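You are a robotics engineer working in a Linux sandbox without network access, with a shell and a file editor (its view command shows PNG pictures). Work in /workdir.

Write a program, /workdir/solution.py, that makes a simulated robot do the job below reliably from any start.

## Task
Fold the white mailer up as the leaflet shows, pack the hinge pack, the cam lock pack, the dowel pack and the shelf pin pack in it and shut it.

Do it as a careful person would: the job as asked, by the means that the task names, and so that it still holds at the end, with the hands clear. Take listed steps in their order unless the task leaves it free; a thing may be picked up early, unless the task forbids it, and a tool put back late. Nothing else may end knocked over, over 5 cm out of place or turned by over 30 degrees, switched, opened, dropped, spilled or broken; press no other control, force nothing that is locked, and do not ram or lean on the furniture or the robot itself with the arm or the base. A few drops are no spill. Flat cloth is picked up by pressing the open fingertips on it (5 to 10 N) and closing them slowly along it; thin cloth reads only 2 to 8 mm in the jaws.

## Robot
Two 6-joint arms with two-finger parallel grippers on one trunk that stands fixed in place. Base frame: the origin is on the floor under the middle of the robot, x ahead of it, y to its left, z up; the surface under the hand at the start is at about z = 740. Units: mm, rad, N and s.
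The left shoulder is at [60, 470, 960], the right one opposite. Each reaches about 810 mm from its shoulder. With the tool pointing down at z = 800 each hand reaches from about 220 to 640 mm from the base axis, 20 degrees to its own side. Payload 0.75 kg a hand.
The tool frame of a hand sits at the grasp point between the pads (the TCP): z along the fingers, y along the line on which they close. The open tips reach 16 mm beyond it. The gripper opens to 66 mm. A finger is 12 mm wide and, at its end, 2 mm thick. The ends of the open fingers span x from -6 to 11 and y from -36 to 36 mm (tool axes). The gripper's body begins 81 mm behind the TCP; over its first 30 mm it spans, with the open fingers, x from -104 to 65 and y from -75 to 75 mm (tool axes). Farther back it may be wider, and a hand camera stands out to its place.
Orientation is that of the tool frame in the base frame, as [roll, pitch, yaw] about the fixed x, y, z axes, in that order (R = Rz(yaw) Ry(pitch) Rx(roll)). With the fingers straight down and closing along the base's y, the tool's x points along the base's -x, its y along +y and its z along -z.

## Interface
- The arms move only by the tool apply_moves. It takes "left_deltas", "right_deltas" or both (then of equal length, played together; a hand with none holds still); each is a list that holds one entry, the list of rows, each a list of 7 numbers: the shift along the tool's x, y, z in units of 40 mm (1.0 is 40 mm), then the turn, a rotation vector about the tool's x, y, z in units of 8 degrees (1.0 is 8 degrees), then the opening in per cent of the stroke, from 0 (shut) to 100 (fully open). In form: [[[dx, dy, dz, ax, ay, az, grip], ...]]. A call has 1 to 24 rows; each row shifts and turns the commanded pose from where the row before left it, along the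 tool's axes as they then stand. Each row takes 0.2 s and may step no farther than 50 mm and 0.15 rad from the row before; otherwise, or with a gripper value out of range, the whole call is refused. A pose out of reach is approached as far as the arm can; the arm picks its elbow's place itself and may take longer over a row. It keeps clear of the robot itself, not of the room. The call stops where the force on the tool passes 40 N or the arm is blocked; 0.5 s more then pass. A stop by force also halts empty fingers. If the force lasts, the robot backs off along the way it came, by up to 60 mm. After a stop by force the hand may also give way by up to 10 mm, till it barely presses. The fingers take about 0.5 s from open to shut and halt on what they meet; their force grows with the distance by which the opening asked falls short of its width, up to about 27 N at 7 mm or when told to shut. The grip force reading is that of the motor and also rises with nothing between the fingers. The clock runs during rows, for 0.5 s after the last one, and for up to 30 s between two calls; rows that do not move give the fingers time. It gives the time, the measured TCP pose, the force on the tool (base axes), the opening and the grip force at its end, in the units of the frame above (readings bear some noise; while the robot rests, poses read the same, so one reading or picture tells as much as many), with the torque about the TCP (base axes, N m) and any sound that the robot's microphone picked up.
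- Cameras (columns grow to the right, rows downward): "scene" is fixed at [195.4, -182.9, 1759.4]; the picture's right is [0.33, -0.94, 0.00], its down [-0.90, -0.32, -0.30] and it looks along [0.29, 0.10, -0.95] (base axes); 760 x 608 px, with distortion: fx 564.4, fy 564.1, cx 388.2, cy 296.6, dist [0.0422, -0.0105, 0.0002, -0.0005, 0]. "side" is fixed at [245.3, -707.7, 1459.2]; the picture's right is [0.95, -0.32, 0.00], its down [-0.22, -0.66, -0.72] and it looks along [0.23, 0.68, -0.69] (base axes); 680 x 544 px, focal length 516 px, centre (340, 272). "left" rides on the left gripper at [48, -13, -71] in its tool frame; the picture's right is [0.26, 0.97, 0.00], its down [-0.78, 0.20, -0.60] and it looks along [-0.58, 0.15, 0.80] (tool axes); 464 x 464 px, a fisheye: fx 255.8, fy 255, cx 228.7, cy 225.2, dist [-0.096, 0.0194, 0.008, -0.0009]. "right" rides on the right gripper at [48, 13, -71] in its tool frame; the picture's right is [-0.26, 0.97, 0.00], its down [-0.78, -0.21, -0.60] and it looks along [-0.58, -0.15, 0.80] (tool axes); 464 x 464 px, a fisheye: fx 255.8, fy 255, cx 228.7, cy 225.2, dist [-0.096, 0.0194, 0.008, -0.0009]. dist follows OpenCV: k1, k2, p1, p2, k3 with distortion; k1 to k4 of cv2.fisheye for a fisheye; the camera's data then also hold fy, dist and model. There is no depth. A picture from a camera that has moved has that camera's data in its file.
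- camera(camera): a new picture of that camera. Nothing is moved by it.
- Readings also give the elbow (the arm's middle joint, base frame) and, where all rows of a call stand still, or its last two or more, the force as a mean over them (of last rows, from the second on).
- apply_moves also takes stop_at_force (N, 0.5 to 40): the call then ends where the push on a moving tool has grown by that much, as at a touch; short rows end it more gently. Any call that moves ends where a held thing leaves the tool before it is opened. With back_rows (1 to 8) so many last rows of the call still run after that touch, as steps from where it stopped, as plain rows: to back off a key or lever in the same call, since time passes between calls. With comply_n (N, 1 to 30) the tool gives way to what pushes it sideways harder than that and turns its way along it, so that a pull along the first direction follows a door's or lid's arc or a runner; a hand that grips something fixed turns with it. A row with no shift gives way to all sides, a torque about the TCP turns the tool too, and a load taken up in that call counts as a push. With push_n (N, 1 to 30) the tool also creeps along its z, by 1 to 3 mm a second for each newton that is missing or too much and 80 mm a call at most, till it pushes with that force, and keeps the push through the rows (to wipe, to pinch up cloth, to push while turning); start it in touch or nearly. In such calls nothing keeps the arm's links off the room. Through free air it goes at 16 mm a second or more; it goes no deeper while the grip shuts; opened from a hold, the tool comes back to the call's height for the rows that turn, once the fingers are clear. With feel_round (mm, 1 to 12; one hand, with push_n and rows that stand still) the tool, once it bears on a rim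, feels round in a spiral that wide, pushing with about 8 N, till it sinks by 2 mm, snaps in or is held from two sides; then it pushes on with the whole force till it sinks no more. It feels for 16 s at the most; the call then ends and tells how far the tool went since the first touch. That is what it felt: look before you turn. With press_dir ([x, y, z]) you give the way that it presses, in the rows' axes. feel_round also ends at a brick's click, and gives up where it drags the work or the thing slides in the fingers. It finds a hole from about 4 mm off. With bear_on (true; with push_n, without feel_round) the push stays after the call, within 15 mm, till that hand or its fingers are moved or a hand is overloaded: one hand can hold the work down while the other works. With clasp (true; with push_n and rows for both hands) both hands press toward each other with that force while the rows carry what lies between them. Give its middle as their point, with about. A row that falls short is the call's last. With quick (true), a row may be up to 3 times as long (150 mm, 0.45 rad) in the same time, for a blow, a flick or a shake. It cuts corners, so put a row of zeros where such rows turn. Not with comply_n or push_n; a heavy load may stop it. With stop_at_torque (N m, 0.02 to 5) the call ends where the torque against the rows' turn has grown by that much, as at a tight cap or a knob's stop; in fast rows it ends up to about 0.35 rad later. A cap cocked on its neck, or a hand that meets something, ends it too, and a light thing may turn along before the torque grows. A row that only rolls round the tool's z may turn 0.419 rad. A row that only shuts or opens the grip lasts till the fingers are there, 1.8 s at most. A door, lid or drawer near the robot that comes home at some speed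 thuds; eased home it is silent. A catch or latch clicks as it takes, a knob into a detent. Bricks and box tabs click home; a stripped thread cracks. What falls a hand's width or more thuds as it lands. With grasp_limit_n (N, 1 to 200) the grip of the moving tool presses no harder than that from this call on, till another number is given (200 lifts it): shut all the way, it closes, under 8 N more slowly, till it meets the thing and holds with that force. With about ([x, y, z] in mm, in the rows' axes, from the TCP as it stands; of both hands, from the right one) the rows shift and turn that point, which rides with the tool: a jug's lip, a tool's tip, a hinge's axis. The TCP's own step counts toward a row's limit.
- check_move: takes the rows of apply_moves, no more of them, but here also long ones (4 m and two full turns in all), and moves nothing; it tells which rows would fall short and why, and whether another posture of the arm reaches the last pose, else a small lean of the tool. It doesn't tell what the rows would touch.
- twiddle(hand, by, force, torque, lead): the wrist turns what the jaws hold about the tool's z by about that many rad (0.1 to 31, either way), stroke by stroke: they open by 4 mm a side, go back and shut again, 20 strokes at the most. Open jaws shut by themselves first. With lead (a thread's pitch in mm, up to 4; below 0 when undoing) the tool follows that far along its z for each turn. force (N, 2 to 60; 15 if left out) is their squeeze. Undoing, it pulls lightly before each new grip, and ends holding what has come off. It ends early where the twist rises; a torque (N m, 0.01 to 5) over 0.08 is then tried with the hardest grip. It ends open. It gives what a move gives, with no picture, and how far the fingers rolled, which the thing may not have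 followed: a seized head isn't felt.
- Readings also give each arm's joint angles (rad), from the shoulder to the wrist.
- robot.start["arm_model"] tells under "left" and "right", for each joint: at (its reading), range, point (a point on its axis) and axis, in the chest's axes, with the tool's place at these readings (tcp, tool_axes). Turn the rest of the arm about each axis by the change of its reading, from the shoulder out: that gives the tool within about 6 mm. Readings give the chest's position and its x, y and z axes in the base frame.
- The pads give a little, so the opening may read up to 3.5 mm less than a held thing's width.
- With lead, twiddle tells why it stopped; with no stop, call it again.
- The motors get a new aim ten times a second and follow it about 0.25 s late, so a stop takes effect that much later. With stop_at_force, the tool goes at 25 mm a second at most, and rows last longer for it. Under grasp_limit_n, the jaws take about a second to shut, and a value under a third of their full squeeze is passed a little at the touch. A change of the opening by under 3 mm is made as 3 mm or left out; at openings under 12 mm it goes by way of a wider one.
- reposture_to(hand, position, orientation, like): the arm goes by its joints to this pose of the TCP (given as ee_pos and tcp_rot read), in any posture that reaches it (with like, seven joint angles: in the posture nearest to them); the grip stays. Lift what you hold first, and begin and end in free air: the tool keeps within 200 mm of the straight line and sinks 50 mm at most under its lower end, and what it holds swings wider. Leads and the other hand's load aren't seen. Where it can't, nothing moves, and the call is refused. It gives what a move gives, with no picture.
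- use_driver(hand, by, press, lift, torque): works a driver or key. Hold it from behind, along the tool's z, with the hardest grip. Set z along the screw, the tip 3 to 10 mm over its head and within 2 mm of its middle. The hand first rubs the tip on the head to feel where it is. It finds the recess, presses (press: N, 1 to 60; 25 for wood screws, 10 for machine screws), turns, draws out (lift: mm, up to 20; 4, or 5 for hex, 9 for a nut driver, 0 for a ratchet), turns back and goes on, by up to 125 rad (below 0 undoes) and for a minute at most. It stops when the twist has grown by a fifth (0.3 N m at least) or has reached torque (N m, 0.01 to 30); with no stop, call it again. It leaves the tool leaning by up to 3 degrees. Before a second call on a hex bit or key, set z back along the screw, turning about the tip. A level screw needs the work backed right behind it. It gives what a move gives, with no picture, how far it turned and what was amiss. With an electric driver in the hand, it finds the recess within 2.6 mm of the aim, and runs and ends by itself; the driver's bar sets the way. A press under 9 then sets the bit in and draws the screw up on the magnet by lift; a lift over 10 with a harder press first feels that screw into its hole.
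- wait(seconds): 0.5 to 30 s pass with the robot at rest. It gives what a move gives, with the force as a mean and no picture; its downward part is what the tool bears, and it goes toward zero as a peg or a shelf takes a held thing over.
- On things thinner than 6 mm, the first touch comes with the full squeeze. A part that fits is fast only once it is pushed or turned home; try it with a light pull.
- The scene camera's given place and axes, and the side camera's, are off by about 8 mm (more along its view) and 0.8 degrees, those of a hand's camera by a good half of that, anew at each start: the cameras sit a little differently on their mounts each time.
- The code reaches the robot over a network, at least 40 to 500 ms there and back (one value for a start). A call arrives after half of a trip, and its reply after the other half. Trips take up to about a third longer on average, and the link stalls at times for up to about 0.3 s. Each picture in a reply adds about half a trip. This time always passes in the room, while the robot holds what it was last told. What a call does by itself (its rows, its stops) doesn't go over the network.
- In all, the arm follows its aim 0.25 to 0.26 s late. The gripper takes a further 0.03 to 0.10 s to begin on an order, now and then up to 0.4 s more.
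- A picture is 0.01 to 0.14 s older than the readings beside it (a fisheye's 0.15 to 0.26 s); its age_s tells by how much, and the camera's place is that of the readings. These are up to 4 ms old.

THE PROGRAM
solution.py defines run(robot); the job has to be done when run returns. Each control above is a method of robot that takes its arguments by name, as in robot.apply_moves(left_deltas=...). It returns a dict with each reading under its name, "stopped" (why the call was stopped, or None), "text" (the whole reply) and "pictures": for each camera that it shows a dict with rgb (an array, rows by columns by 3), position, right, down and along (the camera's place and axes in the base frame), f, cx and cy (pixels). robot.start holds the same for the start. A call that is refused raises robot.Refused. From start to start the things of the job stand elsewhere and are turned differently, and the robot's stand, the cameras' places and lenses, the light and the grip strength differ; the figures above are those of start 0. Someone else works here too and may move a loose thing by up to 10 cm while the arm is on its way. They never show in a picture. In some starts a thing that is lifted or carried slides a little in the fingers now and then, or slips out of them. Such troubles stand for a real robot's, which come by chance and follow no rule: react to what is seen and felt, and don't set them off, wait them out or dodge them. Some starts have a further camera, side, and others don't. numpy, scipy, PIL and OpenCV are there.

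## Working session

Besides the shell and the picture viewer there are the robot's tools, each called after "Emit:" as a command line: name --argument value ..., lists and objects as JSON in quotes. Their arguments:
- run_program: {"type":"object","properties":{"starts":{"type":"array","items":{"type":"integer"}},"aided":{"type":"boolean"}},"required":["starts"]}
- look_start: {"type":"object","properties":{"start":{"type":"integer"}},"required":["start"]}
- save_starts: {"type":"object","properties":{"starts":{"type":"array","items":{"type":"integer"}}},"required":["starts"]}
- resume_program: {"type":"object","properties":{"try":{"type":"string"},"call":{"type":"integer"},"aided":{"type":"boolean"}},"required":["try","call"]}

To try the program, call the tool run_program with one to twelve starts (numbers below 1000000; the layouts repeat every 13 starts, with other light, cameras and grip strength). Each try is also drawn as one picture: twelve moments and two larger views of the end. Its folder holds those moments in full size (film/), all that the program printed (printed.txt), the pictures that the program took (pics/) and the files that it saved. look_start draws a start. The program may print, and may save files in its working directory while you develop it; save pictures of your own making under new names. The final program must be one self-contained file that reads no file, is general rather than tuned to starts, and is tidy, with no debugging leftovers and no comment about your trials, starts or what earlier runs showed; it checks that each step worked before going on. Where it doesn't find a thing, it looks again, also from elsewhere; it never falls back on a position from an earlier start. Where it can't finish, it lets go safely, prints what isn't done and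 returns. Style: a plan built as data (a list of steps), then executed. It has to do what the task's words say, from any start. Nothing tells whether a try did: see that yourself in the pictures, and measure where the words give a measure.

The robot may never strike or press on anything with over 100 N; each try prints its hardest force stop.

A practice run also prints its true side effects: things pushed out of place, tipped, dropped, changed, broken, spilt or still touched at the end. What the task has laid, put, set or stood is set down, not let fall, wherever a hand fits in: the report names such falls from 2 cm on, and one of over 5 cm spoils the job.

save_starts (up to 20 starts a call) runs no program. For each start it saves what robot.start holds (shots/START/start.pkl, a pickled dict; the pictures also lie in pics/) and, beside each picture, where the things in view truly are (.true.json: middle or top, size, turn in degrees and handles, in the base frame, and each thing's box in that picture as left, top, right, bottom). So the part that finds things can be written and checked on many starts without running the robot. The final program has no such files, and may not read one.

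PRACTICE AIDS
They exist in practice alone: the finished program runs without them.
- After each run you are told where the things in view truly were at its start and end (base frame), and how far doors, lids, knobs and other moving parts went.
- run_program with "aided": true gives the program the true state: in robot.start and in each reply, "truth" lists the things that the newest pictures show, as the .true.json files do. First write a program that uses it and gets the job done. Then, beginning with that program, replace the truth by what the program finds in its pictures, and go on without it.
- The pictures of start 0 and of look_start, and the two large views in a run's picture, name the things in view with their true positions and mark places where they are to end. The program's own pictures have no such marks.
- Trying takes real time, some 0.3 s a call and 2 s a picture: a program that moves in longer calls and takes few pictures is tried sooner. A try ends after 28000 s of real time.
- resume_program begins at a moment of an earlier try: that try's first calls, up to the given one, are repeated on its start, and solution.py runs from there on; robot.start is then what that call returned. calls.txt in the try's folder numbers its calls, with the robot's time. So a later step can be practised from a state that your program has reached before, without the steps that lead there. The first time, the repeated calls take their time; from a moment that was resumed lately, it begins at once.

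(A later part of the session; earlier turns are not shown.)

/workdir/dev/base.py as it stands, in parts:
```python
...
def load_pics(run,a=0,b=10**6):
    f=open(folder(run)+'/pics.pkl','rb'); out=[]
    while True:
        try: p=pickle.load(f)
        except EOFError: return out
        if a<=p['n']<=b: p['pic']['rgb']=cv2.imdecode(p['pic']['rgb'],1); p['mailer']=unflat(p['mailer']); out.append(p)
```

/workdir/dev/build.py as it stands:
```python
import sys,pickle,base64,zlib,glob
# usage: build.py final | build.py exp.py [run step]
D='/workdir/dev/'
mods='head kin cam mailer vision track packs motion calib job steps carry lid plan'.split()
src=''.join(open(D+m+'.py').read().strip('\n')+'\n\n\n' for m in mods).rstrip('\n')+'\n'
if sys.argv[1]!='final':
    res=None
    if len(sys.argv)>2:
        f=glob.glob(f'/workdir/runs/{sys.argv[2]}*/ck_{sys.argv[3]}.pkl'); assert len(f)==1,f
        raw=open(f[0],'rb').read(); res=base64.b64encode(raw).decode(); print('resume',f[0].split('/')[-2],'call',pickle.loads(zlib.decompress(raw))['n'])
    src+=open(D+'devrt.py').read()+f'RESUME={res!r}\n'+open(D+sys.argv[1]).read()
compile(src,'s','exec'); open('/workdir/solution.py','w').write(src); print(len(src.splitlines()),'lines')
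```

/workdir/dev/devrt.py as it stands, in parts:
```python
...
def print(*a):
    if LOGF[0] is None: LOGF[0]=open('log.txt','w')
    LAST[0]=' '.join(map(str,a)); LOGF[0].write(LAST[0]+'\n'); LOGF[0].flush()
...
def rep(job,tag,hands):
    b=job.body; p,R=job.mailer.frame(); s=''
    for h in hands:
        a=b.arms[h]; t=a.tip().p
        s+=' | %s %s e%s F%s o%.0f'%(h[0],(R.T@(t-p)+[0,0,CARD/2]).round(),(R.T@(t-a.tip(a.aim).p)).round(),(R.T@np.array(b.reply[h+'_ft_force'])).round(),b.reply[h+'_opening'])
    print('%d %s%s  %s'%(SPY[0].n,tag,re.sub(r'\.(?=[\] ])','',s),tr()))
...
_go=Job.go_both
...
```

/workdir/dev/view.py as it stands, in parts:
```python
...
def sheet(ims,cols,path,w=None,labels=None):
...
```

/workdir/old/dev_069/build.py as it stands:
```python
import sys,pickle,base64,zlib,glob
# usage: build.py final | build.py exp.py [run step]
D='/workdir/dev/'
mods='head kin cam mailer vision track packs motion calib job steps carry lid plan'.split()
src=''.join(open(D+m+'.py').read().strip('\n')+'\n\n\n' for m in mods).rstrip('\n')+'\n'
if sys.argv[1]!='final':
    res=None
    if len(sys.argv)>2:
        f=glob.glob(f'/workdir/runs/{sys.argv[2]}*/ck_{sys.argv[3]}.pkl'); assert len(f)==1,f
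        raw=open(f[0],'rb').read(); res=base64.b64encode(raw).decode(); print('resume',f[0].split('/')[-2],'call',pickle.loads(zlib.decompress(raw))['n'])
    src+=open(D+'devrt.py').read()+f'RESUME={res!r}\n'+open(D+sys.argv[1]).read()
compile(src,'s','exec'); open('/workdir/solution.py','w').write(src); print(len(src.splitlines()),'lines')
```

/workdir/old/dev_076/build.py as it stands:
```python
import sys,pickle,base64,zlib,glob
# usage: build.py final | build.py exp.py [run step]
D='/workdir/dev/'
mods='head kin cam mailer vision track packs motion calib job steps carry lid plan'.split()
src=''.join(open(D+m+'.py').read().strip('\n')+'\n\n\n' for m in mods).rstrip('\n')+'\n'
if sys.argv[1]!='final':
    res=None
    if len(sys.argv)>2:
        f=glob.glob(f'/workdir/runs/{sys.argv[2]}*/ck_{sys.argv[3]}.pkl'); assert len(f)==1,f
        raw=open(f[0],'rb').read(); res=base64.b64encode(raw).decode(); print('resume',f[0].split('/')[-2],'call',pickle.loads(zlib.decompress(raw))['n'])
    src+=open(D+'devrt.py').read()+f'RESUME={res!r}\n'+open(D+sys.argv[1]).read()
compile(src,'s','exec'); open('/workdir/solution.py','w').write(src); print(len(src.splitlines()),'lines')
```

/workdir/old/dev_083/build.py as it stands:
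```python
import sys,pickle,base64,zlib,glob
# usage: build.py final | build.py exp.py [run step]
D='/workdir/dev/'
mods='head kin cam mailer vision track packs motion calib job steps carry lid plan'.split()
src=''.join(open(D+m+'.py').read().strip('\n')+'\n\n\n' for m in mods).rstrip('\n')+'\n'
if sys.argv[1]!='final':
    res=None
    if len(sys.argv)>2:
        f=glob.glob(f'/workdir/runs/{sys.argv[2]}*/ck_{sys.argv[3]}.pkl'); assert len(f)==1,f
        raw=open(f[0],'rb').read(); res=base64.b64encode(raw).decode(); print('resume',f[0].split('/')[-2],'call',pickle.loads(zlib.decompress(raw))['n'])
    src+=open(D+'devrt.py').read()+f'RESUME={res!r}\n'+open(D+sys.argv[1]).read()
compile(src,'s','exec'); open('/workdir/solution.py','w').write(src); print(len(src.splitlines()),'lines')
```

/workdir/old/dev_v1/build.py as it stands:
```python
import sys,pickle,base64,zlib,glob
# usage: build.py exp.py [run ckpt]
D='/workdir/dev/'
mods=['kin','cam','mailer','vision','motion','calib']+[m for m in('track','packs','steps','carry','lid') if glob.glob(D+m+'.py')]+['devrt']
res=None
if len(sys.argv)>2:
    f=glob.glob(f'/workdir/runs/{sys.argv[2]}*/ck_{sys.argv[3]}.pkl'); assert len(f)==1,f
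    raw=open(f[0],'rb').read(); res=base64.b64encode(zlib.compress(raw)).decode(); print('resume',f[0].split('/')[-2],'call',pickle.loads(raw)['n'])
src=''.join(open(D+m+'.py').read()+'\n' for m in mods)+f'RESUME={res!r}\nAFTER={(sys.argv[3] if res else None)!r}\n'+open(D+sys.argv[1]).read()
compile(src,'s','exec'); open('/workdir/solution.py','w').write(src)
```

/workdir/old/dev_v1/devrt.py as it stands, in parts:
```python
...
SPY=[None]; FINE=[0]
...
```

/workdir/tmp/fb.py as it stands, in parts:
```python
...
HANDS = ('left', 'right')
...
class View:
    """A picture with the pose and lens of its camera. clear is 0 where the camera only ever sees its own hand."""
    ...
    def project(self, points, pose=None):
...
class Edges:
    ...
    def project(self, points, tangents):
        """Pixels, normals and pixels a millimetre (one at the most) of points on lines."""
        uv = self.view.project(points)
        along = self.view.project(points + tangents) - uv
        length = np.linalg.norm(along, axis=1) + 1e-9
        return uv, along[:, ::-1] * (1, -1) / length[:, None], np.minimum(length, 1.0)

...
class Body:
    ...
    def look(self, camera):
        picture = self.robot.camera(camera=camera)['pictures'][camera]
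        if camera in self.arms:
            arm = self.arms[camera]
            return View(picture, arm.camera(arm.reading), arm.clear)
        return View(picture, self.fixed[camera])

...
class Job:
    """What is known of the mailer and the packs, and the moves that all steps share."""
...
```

```bash
cd /workdir; grep -l "force on the tool passed" runs/0[5-8]*/log.txt | while read f; do echo "== $f"; grep -n -B4 -A2 "force on the tool passed" $f | grep -v "^--" | cut -c1-260 | head -14; done 2>&1 | tail -90; grep -n "stopped\|force" runs/084_start107/calls.txt | head; sed -n 85,112p runs/084_start107/calls.txt | cut -c1-200
```

```text
== runs/066_start1/log.txt
91-  see 188 c0.49 M(369 2 -89) off(-4 -3 -0.5) front=80 back=77 lid=8 rfe=81/80 rbe=76
92-@7 turn the right ears in: call 188, 502 s, attempts 1
93-190 pinch the front wall | r [ 53 -59  36] e[ 1  0 -1] F[0 2 5] o2  M[372 5 741] -89 t0 back=76 front=84 lfe=80 lid=8 rbe=76 rfe=80
94-191 lift the mailer | r [ 51 -53  57] e[-1 -2  0] F[ 5 -4  0] o2  M[372 6 752] -89 t10 back=75 front=85 lfe=80 lid=8 rbe=76 rfe=80
95:   [192] ['stopped in row 15 (left hand): the force on the tool passed its limit at 40 N (the readings are from after the stop); the commanded pose is now the measured one']
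96-192 under the side flap | l [-198  -23   26] e[0 0 0] F[ 2  2 -0] o60  M[372 6 752] -89 t10 front=86 lbe=80 lfe=80 rbe=76 rfe=80
97:Trouble while trying to roll the left side wall: under the side flap: stopped in row 15 (left hand): the force on the tool passed its limit at 40 N (the readings are from after the stop); the commanded pose is now the measured one.
98-193 let go | l [-197  -24   28] e[ 1 -0  2] F[3 1 3] o65  M[372 6 752] -89 t10 front=86 lbe=80 lfe=80 rbe=76 rfe=80
99-194 let go | r [ 51 -52  57] e[-0 -1  0] F[-1  1 -0] o26  M[371 6 742] -89 t0 back=76 front=86 lbe=80 lfe=80 lo=2 rbe=76 rfe=80
107-203 draw back | r [251 -31 148] e[ 1 -1 -2] F[-1  4 -1] o26  M[370 6 741] -89 t0 lfe=80 rfe=80
108-  see 208 c0.54 M(366 3 -89) off(-4 -3 -0.3) front=86 back=76 lid=8 lfe=81/80 lbe=80 lo=1/1 lt=-1/1 li=3/1
109-210 pinch the front wall | r [ 52 -58  37] e[ 0  2 -1] F[-0  1  5] o2  M[371 6 742] -89 t0 back=76 front=86 lfe=80 lid=8 rbe=76 rfe=80
110-211 lift the mailer | r [ 52 -52  58] e[-0 -1  1] F[ 3 -3  1] o2  M[368 8 752] -89 t11 back=76 front=85 lfe=80 lid=8 rbe=76 rfe=80
111:   [212] ['stopped in row 15 (left hand): the force on the tool passed its limit at 40 N (the readings are from after the stop); the commanded pose is now the measured one']
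== runs/069_start16/log.txt
152-269 behind the side flap | r [219  -9  37] e[-0 -1 -3] F[-0  0  2] o50  M[365 0 741] -90 t0 back=88 front=90 lbe=90 lfe=90 li=89 lo=90 lt=90 ri=24 ro=50 rt=57
153-270 roll | r [112 -13  85] e[-5 -5 -2] F[ 4 -3  0] o50  M[365 0 741] -90 t0 front=90 lfe=90 li=89 lo=90 lt=90 rfe=87 ri=24 ro=56 rt=60
154-271 roll | r [ 96 -12  61] e[ 6 -4  2] F[16 -8 21] o47  M[366 2 741] -89 t0 front=90 lfe=90 li=89 lo=90 lt=90 rbe=87 rfe=87 ro=56 rt=108
155-273 off the front wall | l [-248  -30  151] e[2 0 1] F[ 3  3 -1] o40  M[368 9 743] -89 t1 back=88 front=90 lid=8 rbe=86 rfe=87 ri=7 ro=55 rt=104
156:   [274] ['stopped in row 19 (right hand): the force on the tool passed its limit at 40 N (the readings are from after the stop); the commanded pose is now the measured one']
157-274 down the inner wall | r [67  0 62] e[0 0 0] F[-4  2  2] o42  M[380 32 741] -89 t0 back=88 front=90 lid=8 rbe=105 rfe=106 ri=40 ro=57 rt=76
158:Trouble while trying to roll the right side wall: down the inner wall: stopped in row 19 (right hand): the force on the tool passed its limit at 40 N (the readings are from after the stop); the commanded pose is now the measured one.
159-275 let go | l [-249  -29  151] e[-1  1 -0] F[ 1  0 -0] o64  M[380 32 741] -89 t0 back=88 front=90 lid=8 rbe=103 rfe=104 ri=40 ro=57 rt=76
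160-276 let go | r [68 -0 62] e[ 1 -1 -0] F[-0 -0  2] o66  M[381 42 741] -90 t0 back=88 front=90 lid=8 rbe=95 rfe=94 ri=38 ro=57 rt=78
== runs/071_start16/log.txt
69-325 roll | r [77 -7 52] e[-1  1  2] F[ 8 -4  4] o47  M[367 -1 741] -90 t0 front=90 li=89 lo=90 lt=90 rbe=90 rfe=90 ri=66 ro=90 rt=52
70-327 off the front wall | l [-248  -30  151] e[2 0 1] F[ 2  4 -1] o40  M[369 27 741] -92 t0 back=88 front=90 lid=8 rbe=87 rfe=88 ri=66 ro=67 rt=52
71-328 down the inner wall | r [56 -6 51] e[-24   2  38] F[ 10 -11  33] o42  M[371 29 741] -92 t0 back=91 front=90 lid=8 rbe=118 rfe=89 ri=88 ro=82 rt=30
72-329 squeeze | r [61 -6 51] e[-35   2  38] F[-12   2  20] o36  M[370 26 741] -91 t0 back=91 front=90 lid=6 rbe=113 rfe=89 ri=115 ro=84 rt=4
73:   [330] ['stopped in row 6 (right hand): the force on the tool passed its limit at 40 N (the readings are from after the stop); the commanded pose is now the measured one']
74-330 squeeze | r [59 -5 49] e[0 0 0] F[-3  2 -1] o39  M[372 27 742] -92 t0 back=91 front=90 lid=7 rbe=106 rfe=89 ri=99 ro=83 rt=25
75:Trouble while trying to roll the right side wall: squeeze: stopped in row 6 (right hand): the force on the tool passed its limit at 40 N (the readings are from after the stop); the commanded pose is now the measured one.
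76-331 let go | l [-250  -31  150] e[-0  1 -0] F[-0  0 -1] o64  M[371 28 742] -92 t0 back=91 front=90 lid=7 rbe=106 rfe=89 ri=100 ro=83 rt=25
77-332 let go | r [59 -5 48] e[ 1 -1 -1] F[-3  2 -1] o62  M[372 38 741] -92 t0 back=91 front=90 lid=7 rbe=88 rfe=88 ri=71 ro=60 rt=32
98-369 bear down | l [-51 -59  34] e[ 1 -3 -3] F[-0 -1 13] o2  M[364 -1 742] -90 t0 back=91 front=90 li=89 lo=90 lt=90 lid=8 rfe=86 rt=32
99-371 behind the side flap | r [130  -8  51] e[-0  0  1] F[ 4 -3  9] o46  M[365 0 741] -90 t0 front=90 li=89 lo=90 lt=90 rbe=87 rfe=86 ri=81 ro=47 rt=41
100-374 roll | r [77 -9 54] e[-1 -1  3] F[ 8 -4  3] o47  M[366 2 741] -89 t0 front=90 li=89 lo=90 lt=90 rbe=90 rfe=90 ri=71 ro=90 rt=33
101-376 off the front wall | l [-249  -31  150] e[ 1 -1  0] F[ 2  4 -1] o40  M[370 30 741] -92 t0 back=90 front=90 lid=7 rbe=88 rfe=88 ri=78 ro=65 rt=39
102:   [377] ['stopped in row 22 (right hand): the force on the tool passed its limit at 40 N (the readings are from after the stop); the commanded pose is now the measured one']
== runs/073_start33/log.txt
35-85 tilt | l [-110  -79   17] e[ 1 -0 -3] F[-5 -2 22] o59  M[351 -5 742] -103 t0 lfe=39
36-86 off the ear | l [-117  -78   62] e[ 1  1 -1] F[ 3  3 -2] o66  M[352 -6 742] -104 t0 lfe=15
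37-  see 90 c0.58 M(351 -7 -103) off(-1 -1 0.7) lfe=15/15
38-91 hold | r [106 -19   2] e[ 2  1 -1] F[ 1 -0 16] o0  M[352 -6 741] -104 t0 
39:   [92] ['stopped in row 18 (left hand): the force on the tool passed its limit at 40 N (the readings are from after the stop); the commanded pose is now the measured one']
40-92 under the ear | l [-103  -93   25] e[0 0 0] F[2 2 0] o60  M[352 -6 742] -104 t0 lfe=19
41:Trouble while trying to raise the front wall: under the ear: stopped in row 18 (left hand): the force on the tool passed its limit at 40 N (the readings are from after the stop); the commanded pose is now the measured one.
42-93 let go | l [-103  -93   28] e[1 0 3] F[3 0 2] o65  M[352 -6 741] -104 t0 lfe=18
43-94 let go | r [102 -19   8] e[-4  1  5] F[-1 -1  4] o24  M[350 -12 742] -103 t0 lfe=17
== runs/073_start38/log.txt
33-  see 83 c0.56 M(347 -16 -103) off(1 2 0.5) lfe=15/15
34-84 hold | r [104 -19   2] e[ 0  1 -1] F[-3  1 14] o0  M[346 -18 741] -104 t0 
35-85 under the ear | l [ -62 -103   26] e[-3  2 -2] F[-3 -3  2] o60  M[346 -19 748] -104 t4 lfe=27 rbe=4 rfe=4 ro=4
36-86 hold | r [-37 -31   3] e[ 3  1 -2] F[-2 -1 22] o0  M[348 -21 741] -101 t0 front=18 lfe=40
37:   [87] ['stopped in row 13 (right hand): the force on the tool passed its limit at 40 N (the readings are from after the stop); the commanded pose is now the measured one']
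38-87 lift the front wall | l [-65 -61  71] e[0 0 0] F[-1  2 -1] o60  M[366 -37 742] -109 t0 front=65 lfe=23
39:Trouble while trying to raise the front wall: lift the front wall: stopped in row 13 (right hand): the force on the tool passed its limit at 40 N (the readings are from after the stop); the commanded pose is now the measured one.
40-88 let go | l [-64 -61  70] e[ 1 -1 -0] F[ 1  2 -1] o66  M[365 -38 741] -110 t0 front=62 lfe=23
41-89 let go | r [-40 -22   9] e[-2  1  4] F[ 0 -0  3] o24  M[365 -41 741] -110 t0 front=59 lfe=22
== runs/078_start40/log.txt
55-345 away | l [-251  -31  148] e[-1 -1 -2] F[ 2  4 -2] o50  M[368 -6 741] -91 t0 li=90 lo=90 lt=90 rbe=90 rfe=90 ri=90 ro=90 rt=90
56-347 over the tray | r [-39 -22 101] e[-0  3  1] F[ 7 -3 -0] o50  M[368 -6 741] -91 t0 back=89 front=90 li=90 lo=90 lt=90 lid=8 ri=90 rt=90
57-350 away | r [249 -30 151] e[-1  0  1] F[-2  3 -2] o50  M[368 -6 741] -91 t0 li=90 lo=90 lt=90 rbe=90 rfe=90 ri=90 ro=90 rt=90
58-  CHECK False cam lock pack est [-94.27, -12.37, 1.55, 2.8, 0.34] true [('h', [-38.0, 3.0, 13.0], 0.0, 0), ('c', [-81.0, -12.0, 22.0], 179.0, 90)]
59:   [364] ['stopped in row 19 (left hand): the force on the tool passed its limit at 40 N (the readings are from after the stop); the commanded pose is now the measured one']
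60-364 over the pack | l [-82  -4  63] e[0 0 0] F[-1  1  2] o0  M[375 -17 741] -92 t0 back=89 front=90 li=86 lo=90 lt=93 lid=8 ri=90 rt=90
61:Trouble while trying to pack the cam lock pack: over the pack: stopped in row 19 (left hand): the force on the tool passed its limit at 40 N (the readings are from after the stop); the commanded pose is now the measured one.
62-365 let go | l [-81  -5  63] e[ 1 -1  0] F[ 2 -1  2] o24  M[373 -13 747] -93 t3 back=89 front=90 li=86 lo=90 lt=93 lid=8 ri=90 rt=90
63-366 let go | r [257 -61 269] e[-0  0  0] F[-0  1  1] o66  M[370 -10 741] -95 t0 back=89 front=90 li=86 lo=90 lt=93 lid=8 ri=90 rt=90
90-  see 436 c0.60 M(368 2 -90) off(-3 -1 0.4) lid=7/7
91-438 over the pack | l [-80  30  44] e[ 4 11 22] F[-7 -1 20] o0  M[371 3 741] -90 t0 back=90 front=89 li=87 lo=90 lt=93 lid=4 ri=90 rt=90
92-439 slide the pack | l [-81  32  44] e[ 3 13 21] F[-3  2 22] o0  M[371 3 741] -90 t0 back=89 front=89 li=87 lo=90 lt=93 lid=4 ri=90 rt=90
93-440 slide the pack | l [-80  32  44] e[ 4 13 21] F[-9  1 31] o0  M[371 3 741] -90 t0 back=89 front=89 li=87 lo=90 lt=93 lid=4 ri=90 rt=90
94:   [441] ['stopped in row 4 (left hand): the force on the tool passed its limit at 40 N (the readings are from after the stop); the commanded pose is now the measured one']
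85 191.1 s camera
86 191.7 s camera
87 192.2 s camera
88 197.6 s apply_moves
89 202.7 s apply_moves
90 207.7 s apply_moves
91 211.0 s apply_moves
92 212.6 s apply_moves
93 214.3 s apply_moves
94 215.8 s apply_moves
95 217.3 s apply_moves
96 218.8 s apply_moves
97 220.5 s apply_moves
98 221.7 s reposture_to
99 223.2 s apply_moves
100 224.7 s apply_moves
101 227.2 s apply_moves
102 228.7 s apply_moves
103 229.8 s reposture_to
104 231.3 s apply_moves
105 231.7 s camera
106 232.3 s camera
107 232.9 s camera
108 238.0 s apply_moves
109 241.2 s apply_moves
110 243.1 s apply_moves
111 246.2 s apply_moves
112 246.7 s camera
```

```bash
cd /workdir; cp solution.py old/final_c.py; cp -r dev old/dev_084; cat dev/whole.py dev/e1.py dev/pr.py dev/show.py dev/view.py; for d in runs/073_* runs/083_*; do grep -h -B1 "lift the front wall |" $d/log.txt | cut -c1-170; done
```

```text
LAST_STEP=13; SPLIT={'slide the pack'}
DROP={'hinge pack':66,'cam lock pack':36,'dowel pack':88,'shelf pin pack':68}
_carry=carry_pack
def carry_pack(job, hand, name, origin, ways, goal):
    if job.attempt or name not in DROP: return _carry(job, hand, name, origin, ways, goal)
    side=job.side(hand); ways=[w._replace(grip=0.0) for w in ways]
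    a,b=ways[3],ways[4]; xa,xb=side.place_of(a)[0],side.place_of(b)[0]
    at=lambda x:a._replace(p=a.p+(b.p-a.p)*(x-xa)/(xb-xa),pace=30)
    job.go('carry',**{hand:ways[:4]+[at(DROP[name])]*3})
    job.go('drop',**{hand:[at(DROP[name])._replace(grip=PACKS[name][0][1]+10)]*4})
    job.fallen.add(name)
    raise Mishap('test')
_has=has_worked
def has_worked(job,step):
    r=_has(job,step); name=step.action[1]; p,R=job.mailer.frame(); T=SPY[0].all
    if name in PACKS:
        print('  CHECK',r,name,'est',np.array(job.stowed[name] if r else job.astray if job.astray else on_blank(job,job.packs[name]) if job.packs[name] else [0.]).round(2).tolist(),'true',[(n[0],((np.array(T[n]['centre'])-p)@R).round().tolist(),T[n]['yaw'],T[n].get('tilt')) for n in PACKS if n in T and abs(T[n]['centre'][1])<260])
    return r
# usage: pr.py run [first last] : compact print of a run's log ; no range: only the summary lines ; 'run' may be a glob ; -b brief ; -l only lid folds
import sys,glob,re
brief='-b' in sys.argv; lid='-l' in sys.argv; sys.argv=[a for a in sys.argv if a not in('-b','-l')]
for f in sorted(glob.glob(f'/workdir/runs/{sys.argv[1]}/log.txt')+glob.glob(f'/workdir/runs/{sys.argv[1]}_*/log.txt')):
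    print('==',f.split('/')[-2]); on=False; L=open(f).read().splitlines()
    for i,l in enumerate(L):
        m=re.match(r'(\d+) ',l)
        if lid: l=re.sub(r' (back|front|lbe|rbe|lfe|rfe|li|ri|lo|ro|lt|rt)=(8[5-9]|9[0-4])\b','',l)
        if len(sys.argv)>2:
            if sys.argv[2][0]=='@':
                if l.startswith(sys.argv[2]+' '): on=i
                elif on and i<=on+int(sys.argv[3]): print(re.sub(r'\[ +','[',re.sub(r'  +',' ',l)).replace('-0 ','0 ').replace('-0]','0]')[:200])
                continue
            if m: on=int(sys.argv[2])<=int(m.group(1))<=int(sys.argv[3])
            if on: print(re.sub(r'\[ +','[',re.sub(r'  +',' ',l)).replace('-0 ','0 ').replace('-0]','0]')[:230])
        elif not m:
            k=re.sub(r'(lfe|rfe|lbe|rbe|lt|rt|li|ri)=\S+','',l)
            if brief and i<len(L)-1 and (l.startswith('@') and 'attempts 1' in l and 'TILT' not in l or 'heard: click' in l or 'held thing' in l and '[' in l or l.startswith('  see') and '!' not in k and 'TILT' not in l and float(l.split()[2][1:])>0.42): continue
            print(re.sub(r'  +',' ',l)[:200])
# usage: show.py run [first last] [w] [cams] -> tmp/s.png ; fixed cameras are cropped round the mailer
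exec(open('/workdir/dev/base.py').read())
a=int(sys.argv[2]) if len(sys.argv)>2 else 0; b=int(sys.argv[3]) if len(sys.argv)>3 else 10**6
P=load_pics(sys.argv[1],a,b); w=int(sys.argv[4]) if len(sys.argv)>4 else 400
if len(sys.argv)>5: P=[p for p in P if p['cam'] in sys.argv[5]]
def crop(p):
    im=p['pic']['rgb']
    if p['cam'] in HANDS or w>=600: return im
    u,v=View(p['pic']).project(np.array([370,0,800.])); h=int(p['pic']['f']*0.23)
    return cv2.getRectSubPix(im,(2*h,2*h),(float(u),float(v)))
sheet([crop(p) for p in P],min(len(P),max(1,1600//w)),'/workdir/tmp/s.png',w,['%d %s %s'%(p['n'],p['tag'],p['cam']) for p in P]); print(len(P))
import cv2, numpy as np, pickle, sys
def sheet(ims,cols,path,w=None,labels=None):
    out=[]
    for i,im in enumerate(ims):
        im=np.ascontiguousarray(im[...,::-1])
        if w: im=cv2.resize(im,(w,int(im.shape[0]*w/im.shape[1])),interpolation=cv2.INTER_AREA if w<im.shape[1] else cv2.INTER_CUBIC)
        cv2.putText(im,str(labels[i] if labels else i),(5,18),0,0.55,(0,255,255),2); out.append(im)
    H=max(o.shape[0] for o in out); W=max(o.shape[1] for o in out)
    out=[cv2.copyMakeBorder(o,0,H-o.shape[0],0,W-o.shape[1],0) for o in out]
    while len(out)%cols: out.append(np.zeros_like(out[0]))
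    cv2.imwrite(path,np.vstack([np.hstack(out[i:i+cols]) for i in range(0,len(out),cols)]))
111 hold | r [-40 -31   3] e[-0  1 -1] F[-1 -0 23] o0  M[348 -16 741] -101 t0 front=20 lfe=40
112 lift the front wall | l [-63 -58  71] e[-4  4 -2] F[ -7 -14   1] o60  M[353 -21 741] -104 t0 front=95 lfe=28
88 hold | r [-42 -30   3] e[-2  2 -2] F[-5  2 24] o0  M[345 4 741] -105 t0 front=12 lfe=37
89 lift the front wall | l [-67 -65  68] e[-8 -2 -5] F[ -7 -16  -0] o61  M[346 2 741] -106 t0 front=94 lfe=37
79 hold | r [-39 -32   3] e[ 1  0 -1] F[-2  0 22] o0  M[348 5 741] -97 t0 front=17 lfe=40
80 lift the front wall | l [-64 -60  71] e[-5  2 -2] F[ -3 -11  -2] o60  M[352 1 741] -99 t0 front=95 lfe=30
101 hold | r [-40 -29   3] e[-0  3 -2] F[ 2 -0 27] o0  M[345 -3 741] -96 t0 front=18 lfe=40
102 lift the front wall | l [-65 -60  69] e[-6  3 -4] F[ -9 -15   3] o60  M[349 -6 741] -99 t0 front=95 lfe=31
95 hold | r [-39 -33   3] e[ 1 -1 -1] F[ 0 -2 22] o0  M[349 0 741] -104 t0 front=19 lfe=40
96 lift the front wall | l [-65 -58  71] e[-6  5 -3] F[ -5 -14   1] o61  M[353 -4 741] -107 t0 front=95 lfe=28
   [87] ['stopped in row 13 (right hand): the force on the tool passed its limit at 40 N (the readings are from after the stop); the commanded pose is now the measured on
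87 lift the front wall | l [-65 -61  71] e[0 0 0] F[-1  2 -1] o60  M[366 -37 742] -109 t0 front=65 lfe=23
113 hold | r [-39 -28   4] e[ 1  4 -0] F[-3  2 17] o0  M[339 -4 742] -108 t0 front=19 lfe=40
114 lift the front wall | l [-63 -57  74] e[-4  5  1] F[ -5 -15   2] o60  M[343 -9 741] -110 t0 front=95 lfe=29
87 hold | r [-39 -30   2] e[ 1  2 -2] F[-4  2 22] o0  M[348 1 741] -104 t0 front=17 lfe=39
88 lift the front wall | l [-64 -61  72] e[-5  2 -1] F[ -5 -14   2] o60  M[351 -2 741] -106 t0 front=95 lfe=29
91 hold | r [-38 -30   3] e[ 2  2 -2] F[-5  2 23] o0  M[352 1 741] -101 t0 front=18 lfe=40
92 lift the front wall | l [-62 -60  72] e[-3  3 -1] F[ -7 -15   4] o60  M[356 -3 741] -103 t0 front=95 lfe=30
86 hold | r [-38 -30   2] e[ 2  2 -2] F[-3  2 21] o0  M[355 -18 741] -95 t0 front=18 lfe=40
87 lift the front wall | l [-62 -58  72] e[-3  5 -1] F[-10 -14   4] o60  M[360 -22 741] -97 t0 front=95 lfe=30
93 hold | r [-40 -30   2] e[-0  2 -2] F[-6  2 24] o0  M[347 0 741] -97 t0 front=18 lfe=40
94 lift the front wall | l [-62 -63  68] e[-3  0 -5] F[ -6 -14   0] o60  M[350 -4 741] -99 t0 front=95 lfe=30
96 hold | r [-40 -30   2] e[-0  2 -3] F[-5  2 22] o0  M[342 -11 741] -96 t0 front=14 lfe=39
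97 lift the front wall | l [-65 -63  71] e[-6  0 -3] F[ -4 -11  -1] o61  M[345 -13 741] -98 t0 front=95 lfe=30
88 hold | r [-38 -30   2] e[ 2  2 -3] F[-2 -0 22] o0  M[356 -7 741] -103 t0 front=17 lfe=40
89 lift the front wall | l [-64 -61  73] e[-5  2 -1] F[ -7 -15   2] o60  M[359 -11 741] -105 t0 front=95 lfe=30
93 hold | r [-38 -32   3] e[ 2  0 -2] F[ 2 -2 23] o0  M[343 -11 741] -98 t0 front=17 lfe=40
94 lift the front wall | l [-63 -60  71] e[-4  3 -2] F[ -7 -12   1] o61  M[347 -14 741] -100 t0 front=95 lfe=28
85 hold | r [-40 -31   3] e[-0  1 -2] F[-5  1 22] o0  M[344 13 741] -105 t0 front=17 lfe=40
86 lift the front wall | l [-64 -60  71] e[-5  3 -2] F[ -4 -15   0] o60  M[348 9 741] -107 t0 front=95 lfe=30
83 hold | r [-37 -32   3] e[ 3  0 -1] F[ 2 -1 22] o0  M[348 3 741] -100 t0 front=17 lfe=40
84 lift the front wall | l [-64 -62  72] e[-5  1 -2] F[ -6 -14   1] o60  M[351 0 741] -102 t0 front=95 lfe=29
87 hold | r [-38 -31   4] e[ 2  1 -1] F[-3  1 21] o0  M[344 -12 741] -97 t0 front=20 lfe=40
88 lift the front wall | l [-63 -60  68] e[-4  3 -5] F[ -6 -12  -1] o61  M[348 -16 741] -100 t0 front=95 lfe=29
95 hold | r [-39 -30   3] e[ 1  2 -2] F[-5  2 20] o0  M[352 2 741] -102 t0 front=17 lfe=40
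96 lift the front wall | l [-64 -60  71] e[-5  3 -3] F[ -7 -14   1] o60  M[356 -2 741] -105 t0 front=95 lfe=30
```

```bash
cd /workdir; cat > dev/e2.py <<'E'
LAST_STEP=3
_g=Job.go_both
def g(job,doing,moves,**o):
    if doing=='lift the front wall':
        for k,w in enumerate(moves['left']):
            try: _go(job,doing,{'left':[w]},**o)
            finally: rep(job,doing,HANDS)
            if k>=5: SPY[0].tag='lift%d'%k; look(job,'scene','side','left','right')
        return
    _g(job,doing,moves,**o)
Job.go_both=g
E
python3 dev/build.py e2.py 073_start38 2
```

```text
resume 073_start38 call 68
2119 lines
```

Emit:
resume_program --try "073_start38" --call 68 --aided true

```text
start 38: the program ran to its end; ended at 189 s after 44 calls; force stops 0; side effects: none; picture: runs/085_start38/film.png
truly, at the start (base frame, mm): white mailer middle [334.0, -58.0, 741.0], turned -102.0 degrees; hinge pack middle [334.0, 317.0, 751.0], turned -4.0 degrees; white mailer inside top [338.0, -59.0, 743.0], turned -102.0 degrees; cam lock pack middle [534.0, 303.0, 749.0], turned 19.0 degrees; dowel pack middle [509.0, -427.0, 749.0], turned -140.0 degrees; shelf pin pack middle [469.0, -291.0, 748.0], turned 36.0 degrees; white mailer right back ear middle [392.0, -193.0, 741.0], turned to 0.0 degrees (shut 90.0, open 0.0); white mailer right outer wall middle [307.0, -184.0, 741.0], turned to -0.0 degrees (shut 90.0, open 0.0); white mailer right wall top middle [300.0, -216.0, 741.0], turned to 0.0 degrees (shut 90.0, open 0.0); white mailer right inner wall middle [294.0, -247.0, 741.0], turned to 0.0 degrees (shut 90.0, open 0.0); white mailer right lid wing middle [479.0, -201.0, 741.0], turned to 0.0 degrees (shut 90.0, open 0.0); white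 mailer back wall middle [419.0, -77.0, 741.0], turned to -0.0 degrees (shut 90.0, open 0.0); white mailer left inner wall middle [375.0, 130.0, 741.0], turned to 0.0 degrees (shut 90.0, open 0.0); white mailer left wall top middle [368.0, 99.0, 741.0], turned to 0.0 degrees (shut 90.0, open 0.0); white mailer right front ear middle [226.0, -158.0, 741.0], turned to -0.0 degrees (shut 90.0, open 0.0); white mailer left outer wall middle [361.0, 67.0, 741.0], turned to -0.0 degrees (shut 90.0, open 0.0)
truly, at the end (base frame, mm): white mailer middle [350.0, -23.0, 741.0], turned -103.0 degrees; hinge pack middle [341.0, 418.0, 751.0], turned -4.0 degrees; white mailer inside top [354.0, -24.0, 743.0], turned -103.0 degrees; cam lock pack middle [542.0, 337.0, 749.0], turned 19.0 degrees; dowel pack middle [509.0, -427.0, 749.0], turned -140.0 degrees; shelf pin pack middle [436.0, -344.0, 748.0], turned 36.0 degrees; white mailer right inner wall middle [305.0, -211.0, 743.0], turned to 0.2 degrees (shut 90.0, open 0.0); white mailer left inner wall middle [394.0, 165.0, 742.0], turned to -0.0 degrees (shut 90.0, open 0.0); white mailer right wall top middle [313.0, -180.0, 742.0], turned to 0.3 degrees (shut 90.0, open 0.0); white mailer left wall top middle [387.0, 133.0, 742.0], turned to 0.4 degrees (shut 90.0, open 0.0); white mailer right front ear middle [251.0, -123.0, 764.0], turned to 1.0 degrees (shut 90.0, open 0.0); white mailer left front ear middle [313.0, 107.0, 769.0], turned to 20.8 degrees (shut 90.0, open 0.0); white mailer right outer wall middle [320.0, -148.0, 742.0], turned to 0.6 degrees (shut 90.0, open 0.0); white mailer left outer wall middle [379.0, 101.0, 742.0], turned to 0.0 degrees (shut 90.0, open 0.0); white mailer right back ear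 middle [405.0, -159.0, 742.0], turned to 1.2 degrees (shut 90.0, open 0.0); white mailer left back ear middle [460.0, 74.0, 742.0], turned to 0.0 degrees (shut 90.0, open 0.0)
truly, parts that move: white mailer right back ear turns from 90 (shut) to 0 (open) degrees: 0 at the start, 0 to 3.5 on the way, 1.2 at the end; white mailer right outer wall turns from 90 (shut) to 0 (open) degrees: -0 at the start, -0 to 3.8 on the way, 0.6 at the end; white mailer right wall top turns from 90 (shut) to 0 (open) degrees: 0 at the start, 0 to 0.3 on the way, 0.3 at the end; white mailer right inner wall turns from 90 (shut) to 0 (open) degrees: 0 at the start, 0 to 0.2 on the way, 0.2 at the end; white mailer right lid wing turns from 90 (shut) to 0 (open) degrees: 0 at the start, 0 to 0 on the way, 0 at the end; white mailer back wall turns from 90 (shut) to 0 (open) degrees: -0 at the start, -0 to 0.2 on the way, 0 at the end; white mailer left inner wall turns from 90 (shut) to 0 (open) degrees: 0 at the start, 0 to 0 on the way, -0 at the end; white mailer left wall top turns from 90 (shut) to 0 (open) degrees: 0 at the start, 0 to 0.4 on the way, 0.4 at the end
@3 raise the front wall: call 112, 187 s, attempts 1
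```

```bash
cd /workdir; grep "lift the front" runs/085_start38/log.txt | cut -c1-200; python3 dev/show.py 085_start38 0 1000 400 >/dev/null; python3 - <<'E'
exec(open('/workdir/dev/base.py').read())
P=[p for p in load_pics('085_start38') if p['tag'].startswith('lift')]
print([(p['n'],p['tag'],p['cam']) for p in P])
def crop(p):
    im=p['pic']['rgb']
    if p['cam'] in HANDS: return im
    u,v=View(p['pic']).project(np.array([320,10,830.])); h=int(p['pic']['f']*0.17)
    return cv2.getRectSubPix(im,(2*h,2*h),(float(u),float(v)))
Q=P[-4:]
sheet([crop(p) for p in Q],2,'/workdir/tmp/s.png',600,['%d %s %s'%(p['n'],p['tag'],p['cam']) for p in Q])
E
```

```text
87 lift the front wall | l [ -59 -102   30] e[-0  3 -6] F[  0   2 -15] o62 | r [-37 -31   3] e[ 3  1 -2] F[-0  0 24] o0  M[347 -21 741] -101 t0 front=22 lfe=40
88 lift the front wall | l [-62 -98  40] e[-3  5 -6] F[ -1  -2 -14] o62 | r [-37 -30   3] e[ 3  2 -2] F[-0  0 24] o0  M[347 -21 741] -101 t0 front=40 lfe=42
89 lift the front wall | l [-63 -92  49] e[-4  5 -7] F[ -1  -5 -12] o61 | r [-37 -30   3] e[ 3  2 -2] F[-0  0 23] o0  M[347 -21 741] -101 t0 front=55 lfe=42
90 lift the front wall | l [-64 -80  59] e[-5  8 -5] F[-3 -6 -9] o61 | r [-37 -30   3] e[ 3  2 -2] F[ 0  1 24] o0  M[347 -21 741] -101 t0 front=75 lfe=38
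91 lift the front wall | l [-65 -70  65] e[-6  7 -5] F[-4 -6 -7] o61 | r [-37 -30   3] e[ 3  2 -2] F[-1  0 22] o0  M[347 -21 741] -101 t0 front=91 lfe=32
92 lift the front wall | l [-64 -63  71] e[-5  4 -1] F[ -7 -13  -0] o61 | r [-37 -26   3] e[ 3  6 -1] F[ 0  1 23] o0  M[349 -23 741] -103 t0 front=95 lfe=31
97 lift the front wall | l [-64 -61  71] e[-5  2 -3] F[ -6 -14   1] o60 | r [-37 -25   3] e[ 3  7 -1] F[-0  2 22] o0  M[350 -23 741] -103 t0 front=95 lfe=30
102 lift the front wall | l [-64 -61  71] e[-5  2 -2] F[ -7 -14   1] o60 | r [-37 -25   3] e[ 3  7 -1] F[-0  3 22] o0  M[350 -23 741] -103 t0 front=95 lfe=30
[(93, 'lift5', 'scene'), (94, 'lift5', 'side'), (95, 'lift5', 'left'), (96, 'lift5', 'right'), (98, 'lift6', 'scene'), (99, 'lift6', 'side'), (100, 'lift6', 'left'), (101, 'lift6', 'right'), (103, 'lift7', 'scene'), (104, 'lift7', 'side'), (105, 'lift7', 'left'), (106, 'lift7', 'right')]
```

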